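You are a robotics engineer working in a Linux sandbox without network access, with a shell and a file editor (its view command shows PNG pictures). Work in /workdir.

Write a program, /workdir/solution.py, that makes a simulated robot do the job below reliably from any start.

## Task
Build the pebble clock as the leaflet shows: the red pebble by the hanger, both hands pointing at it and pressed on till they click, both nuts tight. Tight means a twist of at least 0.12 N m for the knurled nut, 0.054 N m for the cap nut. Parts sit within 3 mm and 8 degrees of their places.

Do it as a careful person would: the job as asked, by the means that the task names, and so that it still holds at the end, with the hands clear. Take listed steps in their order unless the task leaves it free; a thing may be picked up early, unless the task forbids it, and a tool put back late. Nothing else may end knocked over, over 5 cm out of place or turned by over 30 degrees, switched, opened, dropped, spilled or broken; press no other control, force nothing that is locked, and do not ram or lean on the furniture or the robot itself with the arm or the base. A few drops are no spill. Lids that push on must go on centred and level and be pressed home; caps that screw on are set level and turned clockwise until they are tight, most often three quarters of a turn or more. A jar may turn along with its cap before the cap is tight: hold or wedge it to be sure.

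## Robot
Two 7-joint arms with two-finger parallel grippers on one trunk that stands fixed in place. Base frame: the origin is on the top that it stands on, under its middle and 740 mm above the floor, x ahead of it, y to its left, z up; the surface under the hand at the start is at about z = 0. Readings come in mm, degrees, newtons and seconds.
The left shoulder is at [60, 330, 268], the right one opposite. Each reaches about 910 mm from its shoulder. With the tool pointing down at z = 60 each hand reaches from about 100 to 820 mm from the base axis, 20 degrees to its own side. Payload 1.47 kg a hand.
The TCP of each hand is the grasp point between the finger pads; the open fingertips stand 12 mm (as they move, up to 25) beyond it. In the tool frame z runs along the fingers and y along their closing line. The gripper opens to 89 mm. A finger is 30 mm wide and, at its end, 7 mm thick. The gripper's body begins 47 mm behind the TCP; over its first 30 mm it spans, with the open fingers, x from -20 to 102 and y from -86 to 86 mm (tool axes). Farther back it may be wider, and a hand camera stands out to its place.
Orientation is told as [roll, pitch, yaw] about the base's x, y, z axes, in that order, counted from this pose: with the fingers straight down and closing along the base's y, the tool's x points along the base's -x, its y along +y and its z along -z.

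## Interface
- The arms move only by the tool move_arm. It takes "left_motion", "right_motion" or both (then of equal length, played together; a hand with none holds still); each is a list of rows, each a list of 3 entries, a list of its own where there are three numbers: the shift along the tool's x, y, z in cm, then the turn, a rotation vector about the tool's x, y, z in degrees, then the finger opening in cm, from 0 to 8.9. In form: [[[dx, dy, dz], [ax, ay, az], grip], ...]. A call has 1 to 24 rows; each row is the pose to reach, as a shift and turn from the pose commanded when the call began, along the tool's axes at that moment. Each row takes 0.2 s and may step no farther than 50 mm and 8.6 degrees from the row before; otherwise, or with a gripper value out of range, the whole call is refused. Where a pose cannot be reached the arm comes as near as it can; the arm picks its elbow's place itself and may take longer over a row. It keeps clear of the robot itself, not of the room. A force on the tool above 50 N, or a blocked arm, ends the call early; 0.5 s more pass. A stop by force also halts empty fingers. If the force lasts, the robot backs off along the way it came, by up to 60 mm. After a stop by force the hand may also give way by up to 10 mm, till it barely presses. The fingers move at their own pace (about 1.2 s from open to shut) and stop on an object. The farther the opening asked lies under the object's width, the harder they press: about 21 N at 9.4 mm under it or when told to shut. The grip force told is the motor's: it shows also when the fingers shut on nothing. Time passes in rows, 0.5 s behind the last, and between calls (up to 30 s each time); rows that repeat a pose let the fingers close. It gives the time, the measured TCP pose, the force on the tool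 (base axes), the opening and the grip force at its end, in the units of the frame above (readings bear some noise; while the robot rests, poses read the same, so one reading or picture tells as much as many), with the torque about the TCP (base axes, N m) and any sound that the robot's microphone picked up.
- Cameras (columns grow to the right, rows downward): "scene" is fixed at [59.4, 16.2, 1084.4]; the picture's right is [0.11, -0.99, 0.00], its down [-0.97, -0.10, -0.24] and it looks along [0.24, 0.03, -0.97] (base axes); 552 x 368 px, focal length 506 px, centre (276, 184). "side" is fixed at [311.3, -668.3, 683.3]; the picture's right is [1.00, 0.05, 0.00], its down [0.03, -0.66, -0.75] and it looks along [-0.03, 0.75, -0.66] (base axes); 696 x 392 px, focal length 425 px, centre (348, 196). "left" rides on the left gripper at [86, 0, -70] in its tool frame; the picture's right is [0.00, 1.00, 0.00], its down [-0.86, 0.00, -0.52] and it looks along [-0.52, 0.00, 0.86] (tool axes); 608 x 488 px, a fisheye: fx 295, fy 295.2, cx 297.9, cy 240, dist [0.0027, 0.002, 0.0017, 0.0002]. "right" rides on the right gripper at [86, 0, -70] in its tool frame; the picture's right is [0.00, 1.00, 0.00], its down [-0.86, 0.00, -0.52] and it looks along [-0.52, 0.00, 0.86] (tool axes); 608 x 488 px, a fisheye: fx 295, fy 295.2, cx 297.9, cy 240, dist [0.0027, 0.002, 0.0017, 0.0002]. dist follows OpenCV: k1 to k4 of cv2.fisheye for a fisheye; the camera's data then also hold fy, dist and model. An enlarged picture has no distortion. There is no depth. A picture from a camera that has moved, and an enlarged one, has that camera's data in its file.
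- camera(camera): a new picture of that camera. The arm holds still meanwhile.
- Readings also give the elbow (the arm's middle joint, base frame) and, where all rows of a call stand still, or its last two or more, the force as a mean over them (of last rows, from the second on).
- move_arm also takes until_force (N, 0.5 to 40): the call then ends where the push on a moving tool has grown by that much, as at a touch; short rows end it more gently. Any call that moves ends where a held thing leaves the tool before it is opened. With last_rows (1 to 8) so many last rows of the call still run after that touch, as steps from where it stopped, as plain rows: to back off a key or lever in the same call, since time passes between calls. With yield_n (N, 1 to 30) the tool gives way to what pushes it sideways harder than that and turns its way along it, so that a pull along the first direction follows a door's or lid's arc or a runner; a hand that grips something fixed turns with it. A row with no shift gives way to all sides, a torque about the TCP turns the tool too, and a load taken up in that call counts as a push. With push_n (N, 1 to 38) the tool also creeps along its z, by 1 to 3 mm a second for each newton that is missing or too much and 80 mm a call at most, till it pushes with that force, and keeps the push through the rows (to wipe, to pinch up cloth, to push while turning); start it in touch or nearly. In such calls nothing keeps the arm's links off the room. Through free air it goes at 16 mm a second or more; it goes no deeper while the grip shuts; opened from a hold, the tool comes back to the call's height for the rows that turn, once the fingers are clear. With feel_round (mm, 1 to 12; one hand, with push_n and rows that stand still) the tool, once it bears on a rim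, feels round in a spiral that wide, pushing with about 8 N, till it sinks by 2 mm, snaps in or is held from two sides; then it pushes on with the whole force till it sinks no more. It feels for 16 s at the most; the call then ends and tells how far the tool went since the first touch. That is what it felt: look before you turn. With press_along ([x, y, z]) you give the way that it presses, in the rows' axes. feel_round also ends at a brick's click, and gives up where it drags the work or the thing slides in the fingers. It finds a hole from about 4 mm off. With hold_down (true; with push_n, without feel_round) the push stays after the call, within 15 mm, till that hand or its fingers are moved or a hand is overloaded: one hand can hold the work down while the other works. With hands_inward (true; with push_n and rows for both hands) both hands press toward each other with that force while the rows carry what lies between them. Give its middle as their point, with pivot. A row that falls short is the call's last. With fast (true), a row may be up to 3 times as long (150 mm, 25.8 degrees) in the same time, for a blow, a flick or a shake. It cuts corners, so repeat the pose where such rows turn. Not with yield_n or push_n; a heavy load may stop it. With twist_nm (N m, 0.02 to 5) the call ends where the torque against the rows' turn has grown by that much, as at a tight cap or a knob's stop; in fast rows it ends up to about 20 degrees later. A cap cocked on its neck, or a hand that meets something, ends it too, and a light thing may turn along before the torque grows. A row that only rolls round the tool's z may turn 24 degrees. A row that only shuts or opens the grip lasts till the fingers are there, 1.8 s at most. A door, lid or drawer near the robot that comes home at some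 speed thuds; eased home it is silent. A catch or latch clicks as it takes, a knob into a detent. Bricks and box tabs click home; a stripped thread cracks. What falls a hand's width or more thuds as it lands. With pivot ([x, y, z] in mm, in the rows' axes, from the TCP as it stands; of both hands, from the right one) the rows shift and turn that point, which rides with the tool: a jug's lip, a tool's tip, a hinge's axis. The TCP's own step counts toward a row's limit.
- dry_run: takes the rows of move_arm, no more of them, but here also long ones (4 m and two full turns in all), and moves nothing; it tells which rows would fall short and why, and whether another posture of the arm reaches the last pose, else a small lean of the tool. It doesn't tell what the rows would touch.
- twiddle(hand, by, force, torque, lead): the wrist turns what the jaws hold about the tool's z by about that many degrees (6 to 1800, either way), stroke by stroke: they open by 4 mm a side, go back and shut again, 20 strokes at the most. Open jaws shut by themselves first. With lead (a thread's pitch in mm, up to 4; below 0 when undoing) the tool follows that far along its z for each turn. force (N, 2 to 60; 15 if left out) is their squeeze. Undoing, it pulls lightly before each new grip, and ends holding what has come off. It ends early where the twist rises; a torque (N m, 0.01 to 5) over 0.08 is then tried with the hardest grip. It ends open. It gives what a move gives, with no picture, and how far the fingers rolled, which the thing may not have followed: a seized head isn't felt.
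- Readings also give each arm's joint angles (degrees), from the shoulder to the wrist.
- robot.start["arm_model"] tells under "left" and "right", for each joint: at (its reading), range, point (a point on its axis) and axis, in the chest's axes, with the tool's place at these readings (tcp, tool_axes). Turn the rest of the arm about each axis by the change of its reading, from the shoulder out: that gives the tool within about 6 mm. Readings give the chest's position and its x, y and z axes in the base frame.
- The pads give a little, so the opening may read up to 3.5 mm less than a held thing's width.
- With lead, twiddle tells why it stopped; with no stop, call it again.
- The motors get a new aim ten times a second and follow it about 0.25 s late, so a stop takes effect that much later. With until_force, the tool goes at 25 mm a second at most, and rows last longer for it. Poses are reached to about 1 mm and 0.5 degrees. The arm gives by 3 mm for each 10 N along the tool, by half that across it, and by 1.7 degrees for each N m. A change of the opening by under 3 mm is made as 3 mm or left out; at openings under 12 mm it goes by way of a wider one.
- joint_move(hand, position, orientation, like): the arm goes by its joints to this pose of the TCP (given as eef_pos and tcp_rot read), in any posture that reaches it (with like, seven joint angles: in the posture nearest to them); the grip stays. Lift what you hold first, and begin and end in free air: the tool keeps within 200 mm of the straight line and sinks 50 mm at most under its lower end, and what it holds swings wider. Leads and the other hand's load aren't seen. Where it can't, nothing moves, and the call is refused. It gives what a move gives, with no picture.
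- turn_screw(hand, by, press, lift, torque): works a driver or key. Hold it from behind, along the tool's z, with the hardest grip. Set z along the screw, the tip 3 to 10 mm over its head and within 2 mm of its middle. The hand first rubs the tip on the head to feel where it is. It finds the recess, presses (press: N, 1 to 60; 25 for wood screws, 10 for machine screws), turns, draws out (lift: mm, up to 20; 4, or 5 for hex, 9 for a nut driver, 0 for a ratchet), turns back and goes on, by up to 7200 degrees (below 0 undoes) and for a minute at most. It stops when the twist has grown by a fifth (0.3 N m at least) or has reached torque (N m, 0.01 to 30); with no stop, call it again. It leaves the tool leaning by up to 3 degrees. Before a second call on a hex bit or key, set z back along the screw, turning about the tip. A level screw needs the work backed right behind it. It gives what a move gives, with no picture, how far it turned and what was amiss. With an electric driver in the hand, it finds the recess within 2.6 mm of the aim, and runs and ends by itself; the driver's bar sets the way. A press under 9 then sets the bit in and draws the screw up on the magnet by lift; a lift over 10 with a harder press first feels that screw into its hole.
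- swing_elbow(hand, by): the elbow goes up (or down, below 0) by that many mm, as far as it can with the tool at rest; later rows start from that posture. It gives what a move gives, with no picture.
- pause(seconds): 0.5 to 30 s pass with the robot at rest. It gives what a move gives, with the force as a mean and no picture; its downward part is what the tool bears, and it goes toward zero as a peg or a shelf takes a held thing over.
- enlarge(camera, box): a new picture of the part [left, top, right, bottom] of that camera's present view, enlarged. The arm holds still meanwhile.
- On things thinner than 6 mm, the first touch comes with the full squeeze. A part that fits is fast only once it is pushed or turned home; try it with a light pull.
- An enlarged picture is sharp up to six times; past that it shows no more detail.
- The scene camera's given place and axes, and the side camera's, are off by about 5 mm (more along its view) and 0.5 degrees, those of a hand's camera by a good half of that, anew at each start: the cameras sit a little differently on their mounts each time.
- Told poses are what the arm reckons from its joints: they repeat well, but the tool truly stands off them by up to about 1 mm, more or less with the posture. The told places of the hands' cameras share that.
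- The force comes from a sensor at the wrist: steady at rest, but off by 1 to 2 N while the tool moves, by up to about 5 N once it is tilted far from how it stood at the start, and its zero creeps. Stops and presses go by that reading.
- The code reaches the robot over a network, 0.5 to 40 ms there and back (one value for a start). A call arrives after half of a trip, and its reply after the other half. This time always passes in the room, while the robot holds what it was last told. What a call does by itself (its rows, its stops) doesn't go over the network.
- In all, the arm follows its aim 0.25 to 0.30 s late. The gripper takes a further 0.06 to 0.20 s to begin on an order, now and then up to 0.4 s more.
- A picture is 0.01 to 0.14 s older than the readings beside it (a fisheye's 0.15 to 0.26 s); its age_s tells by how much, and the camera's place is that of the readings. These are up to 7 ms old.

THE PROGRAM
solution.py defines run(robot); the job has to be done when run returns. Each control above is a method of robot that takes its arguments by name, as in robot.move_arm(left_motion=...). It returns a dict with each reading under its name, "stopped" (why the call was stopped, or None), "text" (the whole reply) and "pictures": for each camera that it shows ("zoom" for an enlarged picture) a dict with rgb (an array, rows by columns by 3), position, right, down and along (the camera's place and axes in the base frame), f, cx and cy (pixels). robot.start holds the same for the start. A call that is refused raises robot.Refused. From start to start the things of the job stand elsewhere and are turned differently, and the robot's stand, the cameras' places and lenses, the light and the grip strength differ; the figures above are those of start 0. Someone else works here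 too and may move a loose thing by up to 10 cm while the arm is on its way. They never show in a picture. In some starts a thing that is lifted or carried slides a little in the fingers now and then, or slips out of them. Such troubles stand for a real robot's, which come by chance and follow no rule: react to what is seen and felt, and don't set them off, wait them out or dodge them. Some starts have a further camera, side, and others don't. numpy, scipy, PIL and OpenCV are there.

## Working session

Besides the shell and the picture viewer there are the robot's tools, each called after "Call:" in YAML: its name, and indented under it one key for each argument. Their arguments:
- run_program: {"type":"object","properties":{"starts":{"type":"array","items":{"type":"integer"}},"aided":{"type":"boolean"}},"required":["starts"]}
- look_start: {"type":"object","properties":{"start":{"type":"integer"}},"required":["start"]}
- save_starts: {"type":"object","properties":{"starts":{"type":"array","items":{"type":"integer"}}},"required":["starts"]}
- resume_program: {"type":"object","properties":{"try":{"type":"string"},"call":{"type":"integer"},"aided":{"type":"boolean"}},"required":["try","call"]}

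Start 0 reads:
clock: 0.0
left_eef_pos: [364.2, 526.9, 366.9]
left_tcp_rot: [0.0, -0.1, 0.2]
left_ft_force: [0.0, 0.0, 0.0]
left_moment: [0.0, 0.0, 0.0]
left_finger_gap: 88.8
left_grip_force: 0.0
left_joint angles: [-49.8, -22.7, 13.1, 115.8, 5.0, 86.3, 142.2]
left_elbow: [26.9, 271.9, 558.0]
right_eef_pos: [462.6, -9.0, 264.9]
right_tcp_rot: [0.0, 0.0, 0.0]
right_ft_force: [0.0, 0.0, 0.0]
right_moment: [0.0, 0.0, 0.0]
right_finger_gap: 88.8
right_grip_force: 0.0
right_joint angles: [29.6, 7.5, 9.5, 101.8, -1.3, 70.7, -140.5]
right_elbow: [134.0, -278.2, 552.0]
chest position: [-0.0, -0.2, 268.0]
chest axes: [[1.0, 0.0, 0.0], [0.0, 1.0, 0.0], [0.0, 0.0, 1.0]]
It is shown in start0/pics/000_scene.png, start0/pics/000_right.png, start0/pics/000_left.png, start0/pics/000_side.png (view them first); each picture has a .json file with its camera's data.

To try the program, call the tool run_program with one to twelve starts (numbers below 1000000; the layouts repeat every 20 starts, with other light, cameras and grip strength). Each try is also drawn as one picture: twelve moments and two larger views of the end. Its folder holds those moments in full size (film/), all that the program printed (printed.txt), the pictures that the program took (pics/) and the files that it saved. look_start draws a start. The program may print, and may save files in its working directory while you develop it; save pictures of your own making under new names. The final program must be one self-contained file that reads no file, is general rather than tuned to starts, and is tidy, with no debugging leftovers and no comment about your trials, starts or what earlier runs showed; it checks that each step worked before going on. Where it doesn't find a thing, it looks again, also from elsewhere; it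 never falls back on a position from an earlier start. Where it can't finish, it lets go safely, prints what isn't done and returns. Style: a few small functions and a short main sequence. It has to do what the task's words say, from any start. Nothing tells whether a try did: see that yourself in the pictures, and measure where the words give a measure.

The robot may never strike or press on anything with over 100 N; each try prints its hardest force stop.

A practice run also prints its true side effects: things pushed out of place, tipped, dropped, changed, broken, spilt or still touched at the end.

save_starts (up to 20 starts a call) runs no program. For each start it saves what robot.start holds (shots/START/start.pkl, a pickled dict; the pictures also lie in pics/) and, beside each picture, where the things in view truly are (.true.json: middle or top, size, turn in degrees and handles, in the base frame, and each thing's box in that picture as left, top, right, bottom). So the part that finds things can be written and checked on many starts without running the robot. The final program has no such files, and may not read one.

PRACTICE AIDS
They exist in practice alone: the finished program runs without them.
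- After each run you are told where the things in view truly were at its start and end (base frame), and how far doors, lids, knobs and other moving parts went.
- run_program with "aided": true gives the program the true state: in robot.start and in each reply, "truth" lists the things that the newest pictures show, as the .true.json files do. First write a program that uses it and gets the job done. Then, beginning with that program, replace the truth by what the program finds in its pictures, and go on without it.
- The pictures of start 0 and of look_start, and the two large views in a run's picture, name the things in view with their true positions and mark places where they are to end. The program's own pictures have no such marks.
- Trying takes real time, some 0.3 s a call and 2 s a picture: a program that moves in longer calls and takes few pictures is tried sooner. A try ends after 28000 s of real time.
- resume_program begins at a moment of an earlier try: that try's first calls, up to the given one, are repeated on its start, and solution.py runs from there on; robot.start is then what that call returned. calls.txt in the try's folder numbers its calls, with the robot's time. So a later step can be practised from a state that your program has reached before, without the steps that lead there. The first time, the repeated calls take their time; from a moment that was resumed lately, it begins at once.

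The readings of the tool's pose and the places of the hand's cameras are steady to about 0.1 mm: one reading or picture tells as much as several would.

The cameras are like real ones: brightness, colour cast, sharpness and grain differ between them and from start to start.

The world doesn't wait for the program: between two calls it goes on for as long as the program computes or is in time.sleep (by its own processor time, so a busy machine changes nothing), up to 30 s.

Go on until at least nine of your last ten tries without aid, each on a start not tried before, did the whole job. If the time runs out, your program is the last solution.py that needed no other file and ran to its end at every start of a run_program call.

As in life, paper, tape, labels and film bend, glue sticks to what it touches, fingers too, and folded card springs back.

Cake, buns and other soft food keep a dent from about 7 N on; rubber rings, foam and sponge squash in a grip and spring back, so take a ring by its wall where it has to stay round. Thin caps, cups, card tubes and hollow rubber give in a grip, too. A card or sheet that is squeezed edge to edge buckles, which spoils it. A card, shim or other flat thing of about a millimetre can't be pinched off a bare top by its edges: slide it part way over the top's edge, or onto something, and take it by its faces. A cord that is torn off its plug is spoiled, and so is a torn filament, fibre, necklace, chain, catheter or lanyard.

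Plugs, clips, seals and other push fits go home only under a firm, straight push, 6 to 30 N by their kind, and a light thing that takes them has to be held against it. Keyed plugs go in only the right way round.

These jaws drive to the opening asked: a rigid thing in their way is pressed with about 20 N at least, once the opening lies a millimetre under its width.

```bash
cd /workdir; ls -laR . | head -50; cat start0/pics/*.json; nproc; free -g; python3 -c "import cv2, scipy, numpy; print(cv2.__version__, scipy.__version__, numpy.__version__)"; pip list 2>/dev/null
```

```text
.:
total 16
drwxr-xr-x  4 agent agent 4096 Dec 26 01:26 .
drwxr-xr-x 22 root  root  4096 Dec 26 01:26 ..
drwxr-xr-x  2 agent agent 4096 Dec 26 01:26 pics
drwxr-xr-x  3 agent agent 4096 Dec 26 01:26 start0

./pics:
total 8
drwxr-xr-x 2 agent agent 4096 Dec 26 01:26 .
drwxr-xr-x 4 agent agent 4096 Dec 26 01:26 ..

./start0:
total 12
drwxr-xr-x 3 agent agent 4096 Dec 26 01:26 .
drwxr-xr-x 4 agent agent 4096 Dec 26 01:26 ..
drwxr-xr-x 2 agent agent 4096 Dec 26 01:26 pics

./start0/pics:
total 1592
drwxr-xr-x 2 agent agent   4096 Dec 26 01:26 .
drwxr-xr-x 3 agent agent   4096 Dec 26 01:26 ..
-rw-r--r-- 1 agent agent    266 Jan  1  1970 000_left.json
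-rw-r--r-- 1 agent agent 443732 Jan  1  1970 000_left.png
-rw-r--r-- 1 agent agent    265 Jan  1  1970 000_right.json
-rw-r--r-- 1 agent agent 456927 Jan  1  1970 000_right.png
-rw-r--r-- 1 agent agent    193 Jan  1  1970 000_scene.json
-rw-r--r-- 1 agent agent 295528 Jan  1  1970 000_scene.png
-rw-r--r-- 1 agent agent    193 Jan  1  1970 000_side.json
-rw-r--r-- 1 agent agent 401404 Jan  1  1970 000_side.png
{"position": [277.7, 527.0, 436.4], "right": [-0.0014, 1.0, 0.0001], "down": [0.8555, 0.0011, 0.5179], "along": [0.5179, 0.0009, -0.8555], "f": 295.0, "cx": 297.9, "cy": 240.0, "fy": 295.2, "dist": [0.0027, 0.002, 0.0017, 0.0002], "model": "fisheye", "age_s": 0.248}{"position": [376.3, -8.0, 334.5], "right": [0.0014, 1.0, -0.0009], "down": [0.856, -0.0008, 0.5171], "along": [0.5171, -0.0015, -0.856], "f": 295.0, "cx": 297.9, "cy": 240.0, "fy": 295.2, "dist": [0.0027, 0.002, 0.0017, 0.0002], "model": "fisheye", "age_s": 0.201}{"position": [59.4, 16.2, 1084.4], "right": [0.1078, -0.9942, 0.0], "down": [-0.966, -0.1047, -0.2366], "along": [0.2352, 0.0255, -0.9716], "f": 505.5, "cx": 276.0, "cy": 184.0, "age_s": 0.104}{"position": [311.3, -668.3, 683.3], "right": [0.9989, 0.0461, 0.0], "down": [0.0304, -0.6593, -0.7513], "along": [-0.0346, 0.7505, -0.66], "f": 425.3, "cx": 348.0, "cy": 196.0, "age_s": 0.113}2
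               total        used        free      shared  buff/cache   available
Mem:               3           0           3           0           0           3
Swap:              0           0           0
4.12.0 1.16.1 2.3.5
```

View /workdir/start0/pics/000_scene.png

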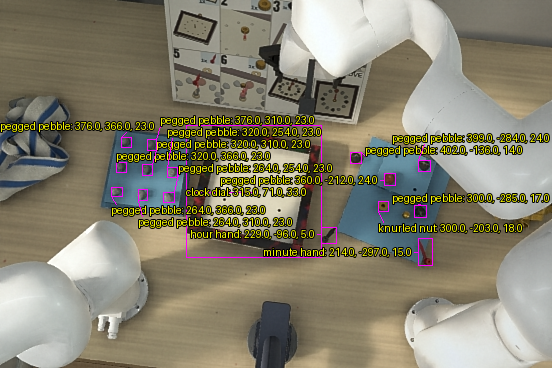

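View /workdir/start0/pics/000_right.png

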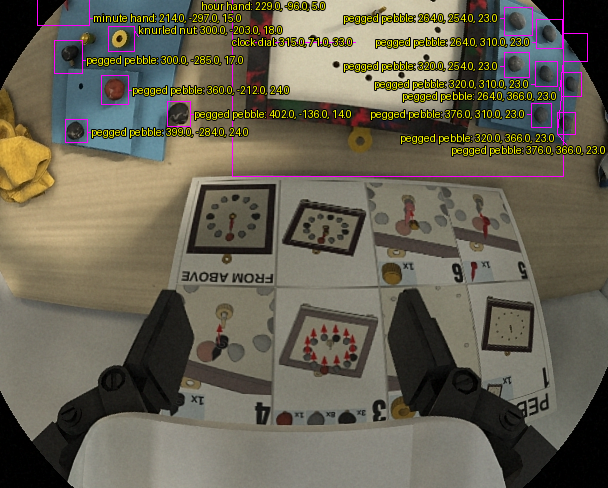

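View /workdir/start0/pics/000_left.png

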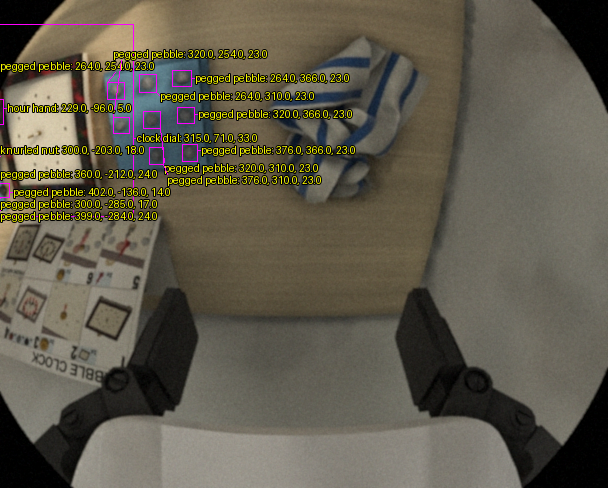

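View /workdir/start0/pics/000_side.png

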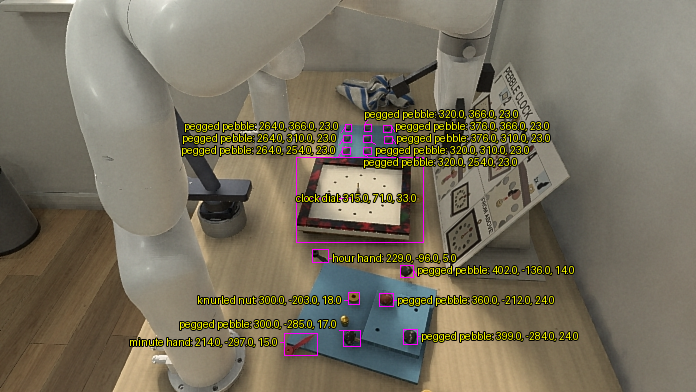

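Call:
save_starts:
  starts: [0,1,2,3,4,5,6,7,8,9,10,11,12,13,14,15,16,17,18,19]

```text
shots/0: start.pkl, pics/000_scene.true.json, pics/000_right.true.json, pics/000_left.true.json, pics/000_side.true.json
shots/1: start.pkl, pics/000_scene.true.json, pics/000_right.true.json, pics/000_left.true.json, pics/000_side.true.json
shots/2: start.pkl, pics/000_scene.true.json, pics/000_right.true.json, pics/000_left.true.json, pics/000_side.true.json
shots/3: start.pkl, pics/000_scene.true.json, pics/000_right.true.json, pics/000_left.true.json, pics/000_side.true.json
shots/4: start.pkl, pics/000_scene.true.json, pics/000_right.true.json, pics/000_left.true.json, pics/000_side.true.json
shots/5: start.pkl, pics/000_scene.true.json, pics/000_right.true.json, pics/000_left.true.json, pics/000_side.true.json
shots/6: start.pkl, pics/000_scene.true.json, pics/000_right.true.json, pics/000_left.true.json, pics/000_side.true.json
shots/7: start.pkl, pics/000_scene.true.json, pics/000_right.true.json, pics/000_left.true.json, pics/000_side.true.json
shots/8: start.pkl, pics/000_scene.true.json, pics/000_right.true.json, pics/000_left.true.json, pics/000_side.true.json
shots/9: start.pkl, pics/000_scene.true.json, pics/000_right.true.json, pics/000_left.true.json, pics/000_side.true.json
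shots/10: start.pkl, pics/000_scene.true.json, pics/000_right.true.json, pics/000_left.true.json, pics/000_side.true.json
shots/11: start.pkl, pics/000_scene.true.json, pics/000_right.true.json, pics/000_left.true.json, pics/000_side.true.json
shots/12: start.pkl, pics/000_scene.true.json, pics/000_right.true.json, pics/000_left.true.json, pics/000_side.true.json
shots/13: start.pkl, pics/000_scene.true.json, pics/000_right.true.json, pics/000_left.true.json, pics/000_side.true.json
shots/14: start.pkl, pics/000_scene.true.json, pics/000_right.true.json, pics/000_left.true.json, pics/000_side.true.json
shots/15: start.pkl, pics/000_scene.true.json, pics/000_right.true.json, pics/000_left.true.json, pics/000_side.true.json
shots/16: start.pkl, pics/000_scene.true.json, pics/000_right.true.json, pics/000_left.true.json, pics/000_side.true.json
shots/17: start.pkl, pics/000_scene.true.json, pics/000_right.true.json, pics/000_left.true.json, pics/000_side.true.json
shots/18: start.pkl, pics/000_scene.true.json, pics/000_right.true.json, pics/000_left.true.json, pics/000_side.true.json
shots/19: start.pkl, pics/000_scene.true.json, pics/000_right.true.json, pics/000_left.true.json, pics/000_side.true.json
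```

```bash
cd /workdir; ls shots/0 shots/0/pics; cat shots/0/pics/000_scene.true.json; echo; python3 -c "
import pickle
d=pickle.load(open('shots/0/start.pkl','rb'))
for k,v in d.items():
    if k=='pictures':
        for c,p in v.items(): print(c,{a:(b if a!='rgb' else b.shape) for a,b in p.items()})
    else: print(k,v)
"
```

```text
shots/0:
pics
start.pkl

shots/0/pics:
000_left.json
000_left.png
000_left.true.json
000_right.json
000_right.png
000_right.true.json
000_scene.json
000_scene.png
000_scene.true.json
000_side.json
000_side.png
000_side.true.json
{"time_s": 0.0, "things": [{"name": "clock dial", "centre": [315.0, 71.0, 33.0], "size": [240.0, 269.0, 66.0], "yaw": -95.0, "tilt": 0, "foot_top_z": [0.0, 67.0], "box": [186, 125, 321, 257]}, {"name": "pegged pebble", "centre": [360.0, -212.0, 24.0], "size": [26.0, 23.0, 29.0], "yaw": -168.0, "tilt": 0, "foot_top_z": [10.0, 39.0], "box": [384, 173, 395, 185]}, {"name": "pegged pebble", "centre": [264.0, 366.0, 23.0], "size": [22.0, 19.0, 26.0], "yaw": 85.0, "tilt": 0, "foot_top_z": [10.0, 36.0], "box": [111, 187, 122, 196]}, {"name": "pegged pebble", "centre": [264.0, 310.0, 23.0], "size": [22.0, 19.0, 26.0], "yaw": -155.0, "tilt": 0, "foot_top_z": [10.0, 36.0], "box": [138, 189, 147, 200]}, {"name": "pegged pebble", "centre": [300.0, -285.0, 17.0], "size": [25.0, 23.0, 28.0], "yaw": 76.0, "tilt": 66, "foot_top_z": [-2.0, 35.0], "box": [414, 205, 426, 217]}, {"name": "pegged pebble", "centre": [264.0, 254.0, 23.0], "size": [22.0, 19.0, 26.0], "yaw": 43.0, "tilt": 0, "foot_top_z": [10.0, 36.0], "box": [163, 192, 174, 202]}, {"name": "pegged pebble", "centre": [320.0, 366.0, 23.0], "size": [22.0, 19.0, 26.0], "yaw": -129.0, "tilt": 0, "foot_top_z": [10.0, 36.0], "box": [116, 162, 126, 172]}, {"name": "pegged pebble",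 "centre": [402.0, -136.0, 14.0], "size": [25.0, 23.0, 28.0], "yaw": -154.0, "tilt": 0, "foot_top_z": [0.0, 28.0], "box": [350, 152, 361, 163]}, {"name": "pegged pebble", "centre": [320.0, 310.0, 23.0], "size": [22.0, 19.0, 26.0], "yaw": -136.0, "tilt": 0, "foot_top_z": [10.0, 36.0], "box": [142, 164, 152, 175]}, {"name": "pegged pebble", "centre": [320.0, 254.0, 23.0], "size": [22.0, 19.0, 26.0], "yaw": 129.0, "tilt": 0, "foot_top_z": [10.0, 36.0], "box": [167, 167, 177, 177]}, {"name": "pegged pebble", "centre": [399.0, -284.0, 24.0], "size": [25.0, 23.0, 28.0], "yaw": -113.0, "tilt": 0, "foot_top_z": [10.0, 38.0], "box": [418, 160, 430, 171]}, {"name": "pegged pebble", "centre": [376.0, 366.0, 23.0], "size": [22.0, 19.0, 26.0], "yaw": 177.0, "tilt": 0, "foot_top_z": [10.0, 36.0], "box": [121, 137, 131, 147]}, {"name": "pegged pebble", "centre": [376.0, 310.0, 23.0], "size": [22.0, 19.0, 26.0], "yaw": -177.0, "tilt": 0, "foot_top_z": [10.0, 36.0], "box": [147, 139, 156, 150]}, {"name": "knurled nut", "centre": [300.0, -203.0, 18.0], "size": [21.0, 21.0, 8.0], "yaw": 74.0, "tilt": 0, "foot_top_z": [14.0, 22.0], "box": [378, 201, 388, 211]}, {"name": "hour hand", "centre": [229.0, -96.0, 5.0], "size": [15.0, 46.0, 9.0], "yaw": -125.0, "tilt": 0, "foot_top_z": [0.0, 9.0], "box": [321, 227, 336, 243]}, {"name": "minute hand", "centre": [214.0, -297.0, 15.0], "size": [15.0, 62.0, 9.0], "yaw": -55.0, "tilt": 26, "foot_top_z": [-1.0, 31.0], "box": [418, 238, 432, 265]}]}
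stopped None
text clock: 0.0
left_eef_pos: [364.2, 526.9, 366.9]
left_tcp_rot: [0.0, -0.1, 0.2]
left_ft_force: [0.0, 0.0, 0.0]
left_moment: [0.0, 0.0, 0.0]
left_finger_gap: 88.8
left_grip_force: 0.0
left_joint angles: [-49.8, -22.7, 13.1, 115.8, 5.0, 86.3, 142.2]
left_elbow: [26.9, 271.9, 558.0]
right_eef_pos: [462.6, -9.0, 264.9]
right_tcp_rot: [0.0, 0.0, 0.0]
right_ft_force: [0.0, 0.0, 0.0]
right_moment: [0.0, 0.0, 0.0]
right_finger_gap: 88.8
right_grip_force: 0.0
right_joint angles: [29.6, 7.5, 9.5, 101.8, -1.3, 70.7, -140.5]
right_elbow: [134.0, -278.2, 552.0]
chest position: [-0.0, -0.2, 268.0]
chest axes: [[1.0, 0.0, 0.0], [0.0, 1.0, 0.0], [0.0, 0.0, 1.0]]
clock 0.0
left_eef_pos [364.2, 526.9, 366.9]
left_tcp_rot [0.0, -0.1, 0.2]
left_ft_force [0.0, 0.0, 0.0]
left_moment [0.0, 0.0, 0.0]
left_finger_gap 88.8
left_grip_force 0.0
left_joint angles [-49.8, -22.7, 13.1, 115.8, 5.0, 86.3, 142.2]
left_elbow [26.9, 271.9, 558.0]
right_eef_pos [462.6, -9.0, 264.9]
right_tcp_rot [0.0, 0.0, 0.0]
right_ft_force [0.0, 0.0, 0.0]
right_moment [0.0, 0.0, 0.0]
right_finger_gap 88.8
right_grip_force 0.0
right_joint angles [29.6, 7.5, 9.5, 101.8, -1.3, 70.7, -140.5]
right_elbow [134.0, -278.2, 552.0]
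chest position [-0.0, -0.2, 268.0]
chest axes [[1.0, 0.0, 0.0], [0.0, 1.0, 0.0], [0.0, 0.0, 1.0]]
scene {'position': array([  59.4,   16.2, 1084.4]), 'right': array([ 0.1078, -0.9942,  0.    ]), 'down': array([-0.966 , -0.1047, -0.2366]), 'along': array([ 0.2352,  0.0255, -0.9716]), 'f': 505.5, 'cx': 276.0, 'cy': 184.0, 'age_s': 0.104, 'rgb': (368, 552, 3)}
right {'position': array([376.3,  -8. , 334.5]), 'right': array([ 1.4e-03,  1.0e+00, -9.0e-04]), 'down': array([ 8.560e-01, -8.000e-04,  5.171e-01]), 'along': array([ 0.5171, -0.0015, -0.856 ]), 'f': 295.0, 'cx': 297.9, 'cy': 240.0, 'fy': 295.2, 'dist': array([0.0027, 0.002 , 0.0017, 0.0002]), 'model': 'fisheye', 'age_s': 0.201, 'rgb': (488, 608, 3)}
left {'position': array([277.7, 527. , 436.4]), 'right': array([-1.4e-03,  1.0e+00,  1.0e-04]), 'down': array([0.8555, 0.0011, 0.5179]), 'along': array([ 0.5179,  0.0009, -0.8555]), 'f': 295.0, 'cx': 297.9, 'cy': 240.0, 'fy': 295.2, 'dist': array([0.0027, 0.002 , 0.0017, 0.0002]), 'model': 'fisheye', 'age_s': 0.248, 'rgb': (488, 608, 3)}
side {'position': array([ 311.3, -668.3,  683.3]), 'right': array([0.9989, 0.0461, 0.    ]), 'down': array([ 0.0304, -0.6593, -0.7513]), 'along': array([-0.0346,  0.7505, -0.66  ]), 'f': 425.3, 'cx': 348.0, 'cy': 196.0, 'age_s': 0.113, 'rgb': (392, 696, 3)}
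arm_model {'left': {'at': [-49.77, -22.69, 13.11, 115.77, 5.03, 86.31, 142.19], 'range': [[-175.0, 175.0], [-116.0, 118.0], [-175.0, 175.0], [-3.0, 181.0], [-175.0, 175.0], [-95.0, 178.0], [-175.0, 175.0]], 'point': [[60.0, 330.0, 0.0], [60.0, 330.0, 0.0], [-13.0, 243.7, 270.4], [26.6, 272.1, 290.1], [304.1, 480.0, 345.6], [304.1, 480.0, 345.6], [364.1, 526.8, 248.7]], 'axis': [[0.0, 0.0, -1.0], [-0.7635, 0.6458, 0.0], [0.2491, 0.2945, -0.9226], [-0.6085, 0.7887, 0.0875], [-0.7868, -0.614, 0.0628], [-0.6152, 0.7884, -0.0001], [-0.0013, -0.0008, 1.0]], 'slides': [False, False, False, False, False, False, False], 'tcp': [364.3, 526.9, 98.9], 'tool_axes': [[-1.0, -0.0027, -0.0013], [-0.0027, 1.0, 0.0008], [0.0013, 0.0008, -1.0]]}, 'right': {'at': [29.65, 7.53, 9.51, 101.84, -1.32, 70.72, -140.46], 'range': [[-175.0, 175.0], [-116.0, 118.0], [-175.0, 175.0], [-3.0, 181.0], [-175.0, 175.0], [-95.0, 178.0], [-175.0, 175.0]], 'point': [[60.0, -330.0, 0.0], [60.0, -330.0, 0.0], [93.4, -311.0, 290.5], [133.7, -278.1, 283.7], [404.0, -57.5, 243.8], [404.0, -57.5, 243.8], [462.7, -9.1, 146.9]], 'axis': [[0.0, 0.0, 1.0], [-0.4947, 0.8691, 0.0], [0.1139, 0.0649, 0.9914], [-0.6302, 0.7761, 0.0217], [0.7283, 0.6006, -0.33], [-0.6362, 0.7715, -0.0001], [0.0003, 0.0001, -1.0]], 'slides': [False, False, False, False, False, False, False], 'tcp': [462.7, -9.1, -2.9], 'tool_axes': [[-1.0, 0.0005, -0.0003], [0.0005, 1.0, 0.0001], [0.0003, 0.0001, -1.0]]}}
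```

```bash
cd /workdir; mkdir -p v; python3 -c "
import pickle,cv2,numpy as np
for part in range(2):
  ims=[]
  for s in range(part*10,part*10+10):
    d=pickle.load(open(f'shots/{s}/start.pkl','rb'))
    im=d['pictures']['scene']['rgb'][:,:,::-1].copy()
    print(s,list(d['pictures']),im.shape,d['pictures']['scene']['position'],d['pictures']['scene']['f'],d['left_eef_pos'],d['left_tcp_rot'],d['right_eef_pos'],d['right_tcp_rot'])
    im=cv2.resize(im,(552,368))
    cv2.putText(im,str(s),(5,20),0,0.7,(0,255,255),2)
    ims.append(im)
  ims+= [ims[0]*0]*2
  cv2.imwrite(f'v/scenes{part}.png',np.vstack([np.hstack(ims[i*3:i*3+3]) for i in range(4)]))
"
```

```text
0 ['scene', 'right', 'left', 'side'] (368, 552, 3) [  59.4   16.2 1084.4] 505.5 [364.2, 526.9, 366.9] [0.0, -0.1, 0.2] [462.6, -9.0, 264.9] [0.0, 0.0, 0.0]
1 ['scene', 'right', 'left', 'side'] (368, 552, 3) [  -7.7  -32.  1148.9] 505.5 [186.4, 710.2, 278.3] [0.1, 0.0, 0.0] [385.9, 65.8, 340.1] [0.0, 0.0, 0.0]
2 ['scene', 'right', 'left', 'side'] (368, 552, 3) [ 206.6  299.7 1121.1] 436.6 [357.0, 532.1, 332.3] [0.0, 0.0, 0.0] [462.0, 21.9, 352.0] [0.0, 0.0, 0.1]
3 ['scene', 'right', 'left', 'side'] (368, 552, 3) [ -67.6  -42.4 1011. ] 505.5 [336.7, 459.6, 366.0] [0.0, 0.0, 0.0] [462.6, -1.8, 264.4] [0.0, 0.0, 0.0]
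4 ['scene', 'right', 'left', 'side'] (368, 552, 3) [ -23.2  -36.2 1067.7] 505.5 [438.7, 494.7, 292.1] [0.0, 0.0, 0.0] [390.3, 34.8, 360.2] [0.0, 0.0, 0.1]
5 ['scene', 'right', 'left', 'side'] (368, 552, 3) [ -43.5  -87.9 1054.3] 505.5 [412.7, 490.0, 285.3] [0.0, 0.0, -0.1] [461.5, 35.3, 276.8] [0.0, 0.0, 0.0]
6 ['scene', 'right', 'left', 'side'] (368, 552, 3) [-46.4 -35.3 982.7] 505.5 [338.5, 316.0, 362.2] [0.0, -0.1, 0.1] [462.5, 8.5, 268.1] [0.0, 0.0, 0.1]
7 ['scene', 'right', 'left', 'side'] (368, 552, 3) [ -98.5  -76.9 1050.8] 468.9 [389.8, 453.2, 288.9] [0.0, 0.0, -0.1] [462.3, 10.2, 343.4] [0.0, 0.0, 0.1]
8 ['scene', 'right', 'left', 'side'] (368, 552, 3) [ -2.9 202.1 984.7] 464.1 [336.3, 317.8, 354.3] [0.0, 0.0, 0.0] [462.8, 12.8, 364.2] [0.0, -0.1, 0.0]
9 ['scene', 'right', 'left', 'side'] (368, 552, 3) [-103.    -2.6 1045.1] 505.5 [457.6, 448.2, 295.5] [0.0, 0.0, 0.0] [462.5, 16.1, 352.2] [0.0, 0.0, 0.1]
10 ['scene', 'right', 'left', 'side'] (368, 552, 3) [ 166.1  101.3 1097.8] 505.5 [334.4, 459.6, 365.9] [-0.1, 0.0, -0.1] [539.0, 7.5, 272.7] [0.0, -0.1, 0.0]
11 ['scene', 'right', 'left', 'side'] (368, 552, 3) [-92.1  -6.9 788.3] 208.6 [428.6, 475.5, 257.0] [0.0, 0.1, -0.1] [530.2, -10.8, 286.4] [0.1, 0.0, 0.1]
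12 ['scene', 'right', 'left', 'side'] (368, 552, 3) [ -33.4   35.2 1015.2] 505.5 [347.5, 307.0, 352.2] [0.0, -0.1, 0.1] [549.0, -17.8, 271.1] [0.1, 0.1, 0.0]
13 ['scene', 'right', 'left', 'side'] (368, 552, 3) [ -42.9    2.1 1109.8] 505.5 [189.4, 709.0, 264.3] [0.0, 0.0, -0.3] [461.2, 38.5, 270.8] [0.0, 0.0, 0.0]
14 ['scene', 'right', 'left', 'side'] (368, 552, 3) [ 149.3   63.7 1087.4] 505.5 [371.0, 384.0, 303.3] [0.0, 0.0, 0.0] [462.4, -21.1, 285.4] [0.0, 0.0, 0.0]
15 ['scene', 'right', 'left', 'side'] (368, 552, 3) [  38.4  119.5 1090.3] 505.5 [400.1, 500.4, 299.9] [0.0, 0.0, 0.0] [462.4, 17.1, 330.2] [0.0, -0.2, 0.0]
16 ['scene', 'right', 'left', 'side'] (368, 552, 3) [  87.5    3.3 1051.6] 505.5 [434.8, 399.2, 268.1] [0.0, -0.1, -0.1] [462.1, 16.6, 365.0] [0.0, 0.0, 0.0]
17 ['scene', 'right', 'left', 'side'] (368, 552, 3) [ -48.7   97.3 1081.7] 505.5 [386.3, 520.5, 351.0] [0.1, 0.0, 0.0] [387.5, 56.9, 331.2] [0.0, 0.0, 0.0]
18 ['scene', 'right', 'left', 'side'] (368, 552, 3) [ 323.8 -142.9 1434.2] 482.7 [395.8, 381.1, 310.1] [0.0, 0.0, 0.0] [387.3, -55.6, 323.9] [0.0, 0.0, 0.0]
19 ['scene', 'right', 'left', 'side'] (368, 552, 3) [  -5.6   53.4 1079.4] 505.5 [347.0, 538.9, 362.9] [0.0, 0.0, 0.0] [462.0, 24.8, 322.5] [0.1, -0.2, -0.2]
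```

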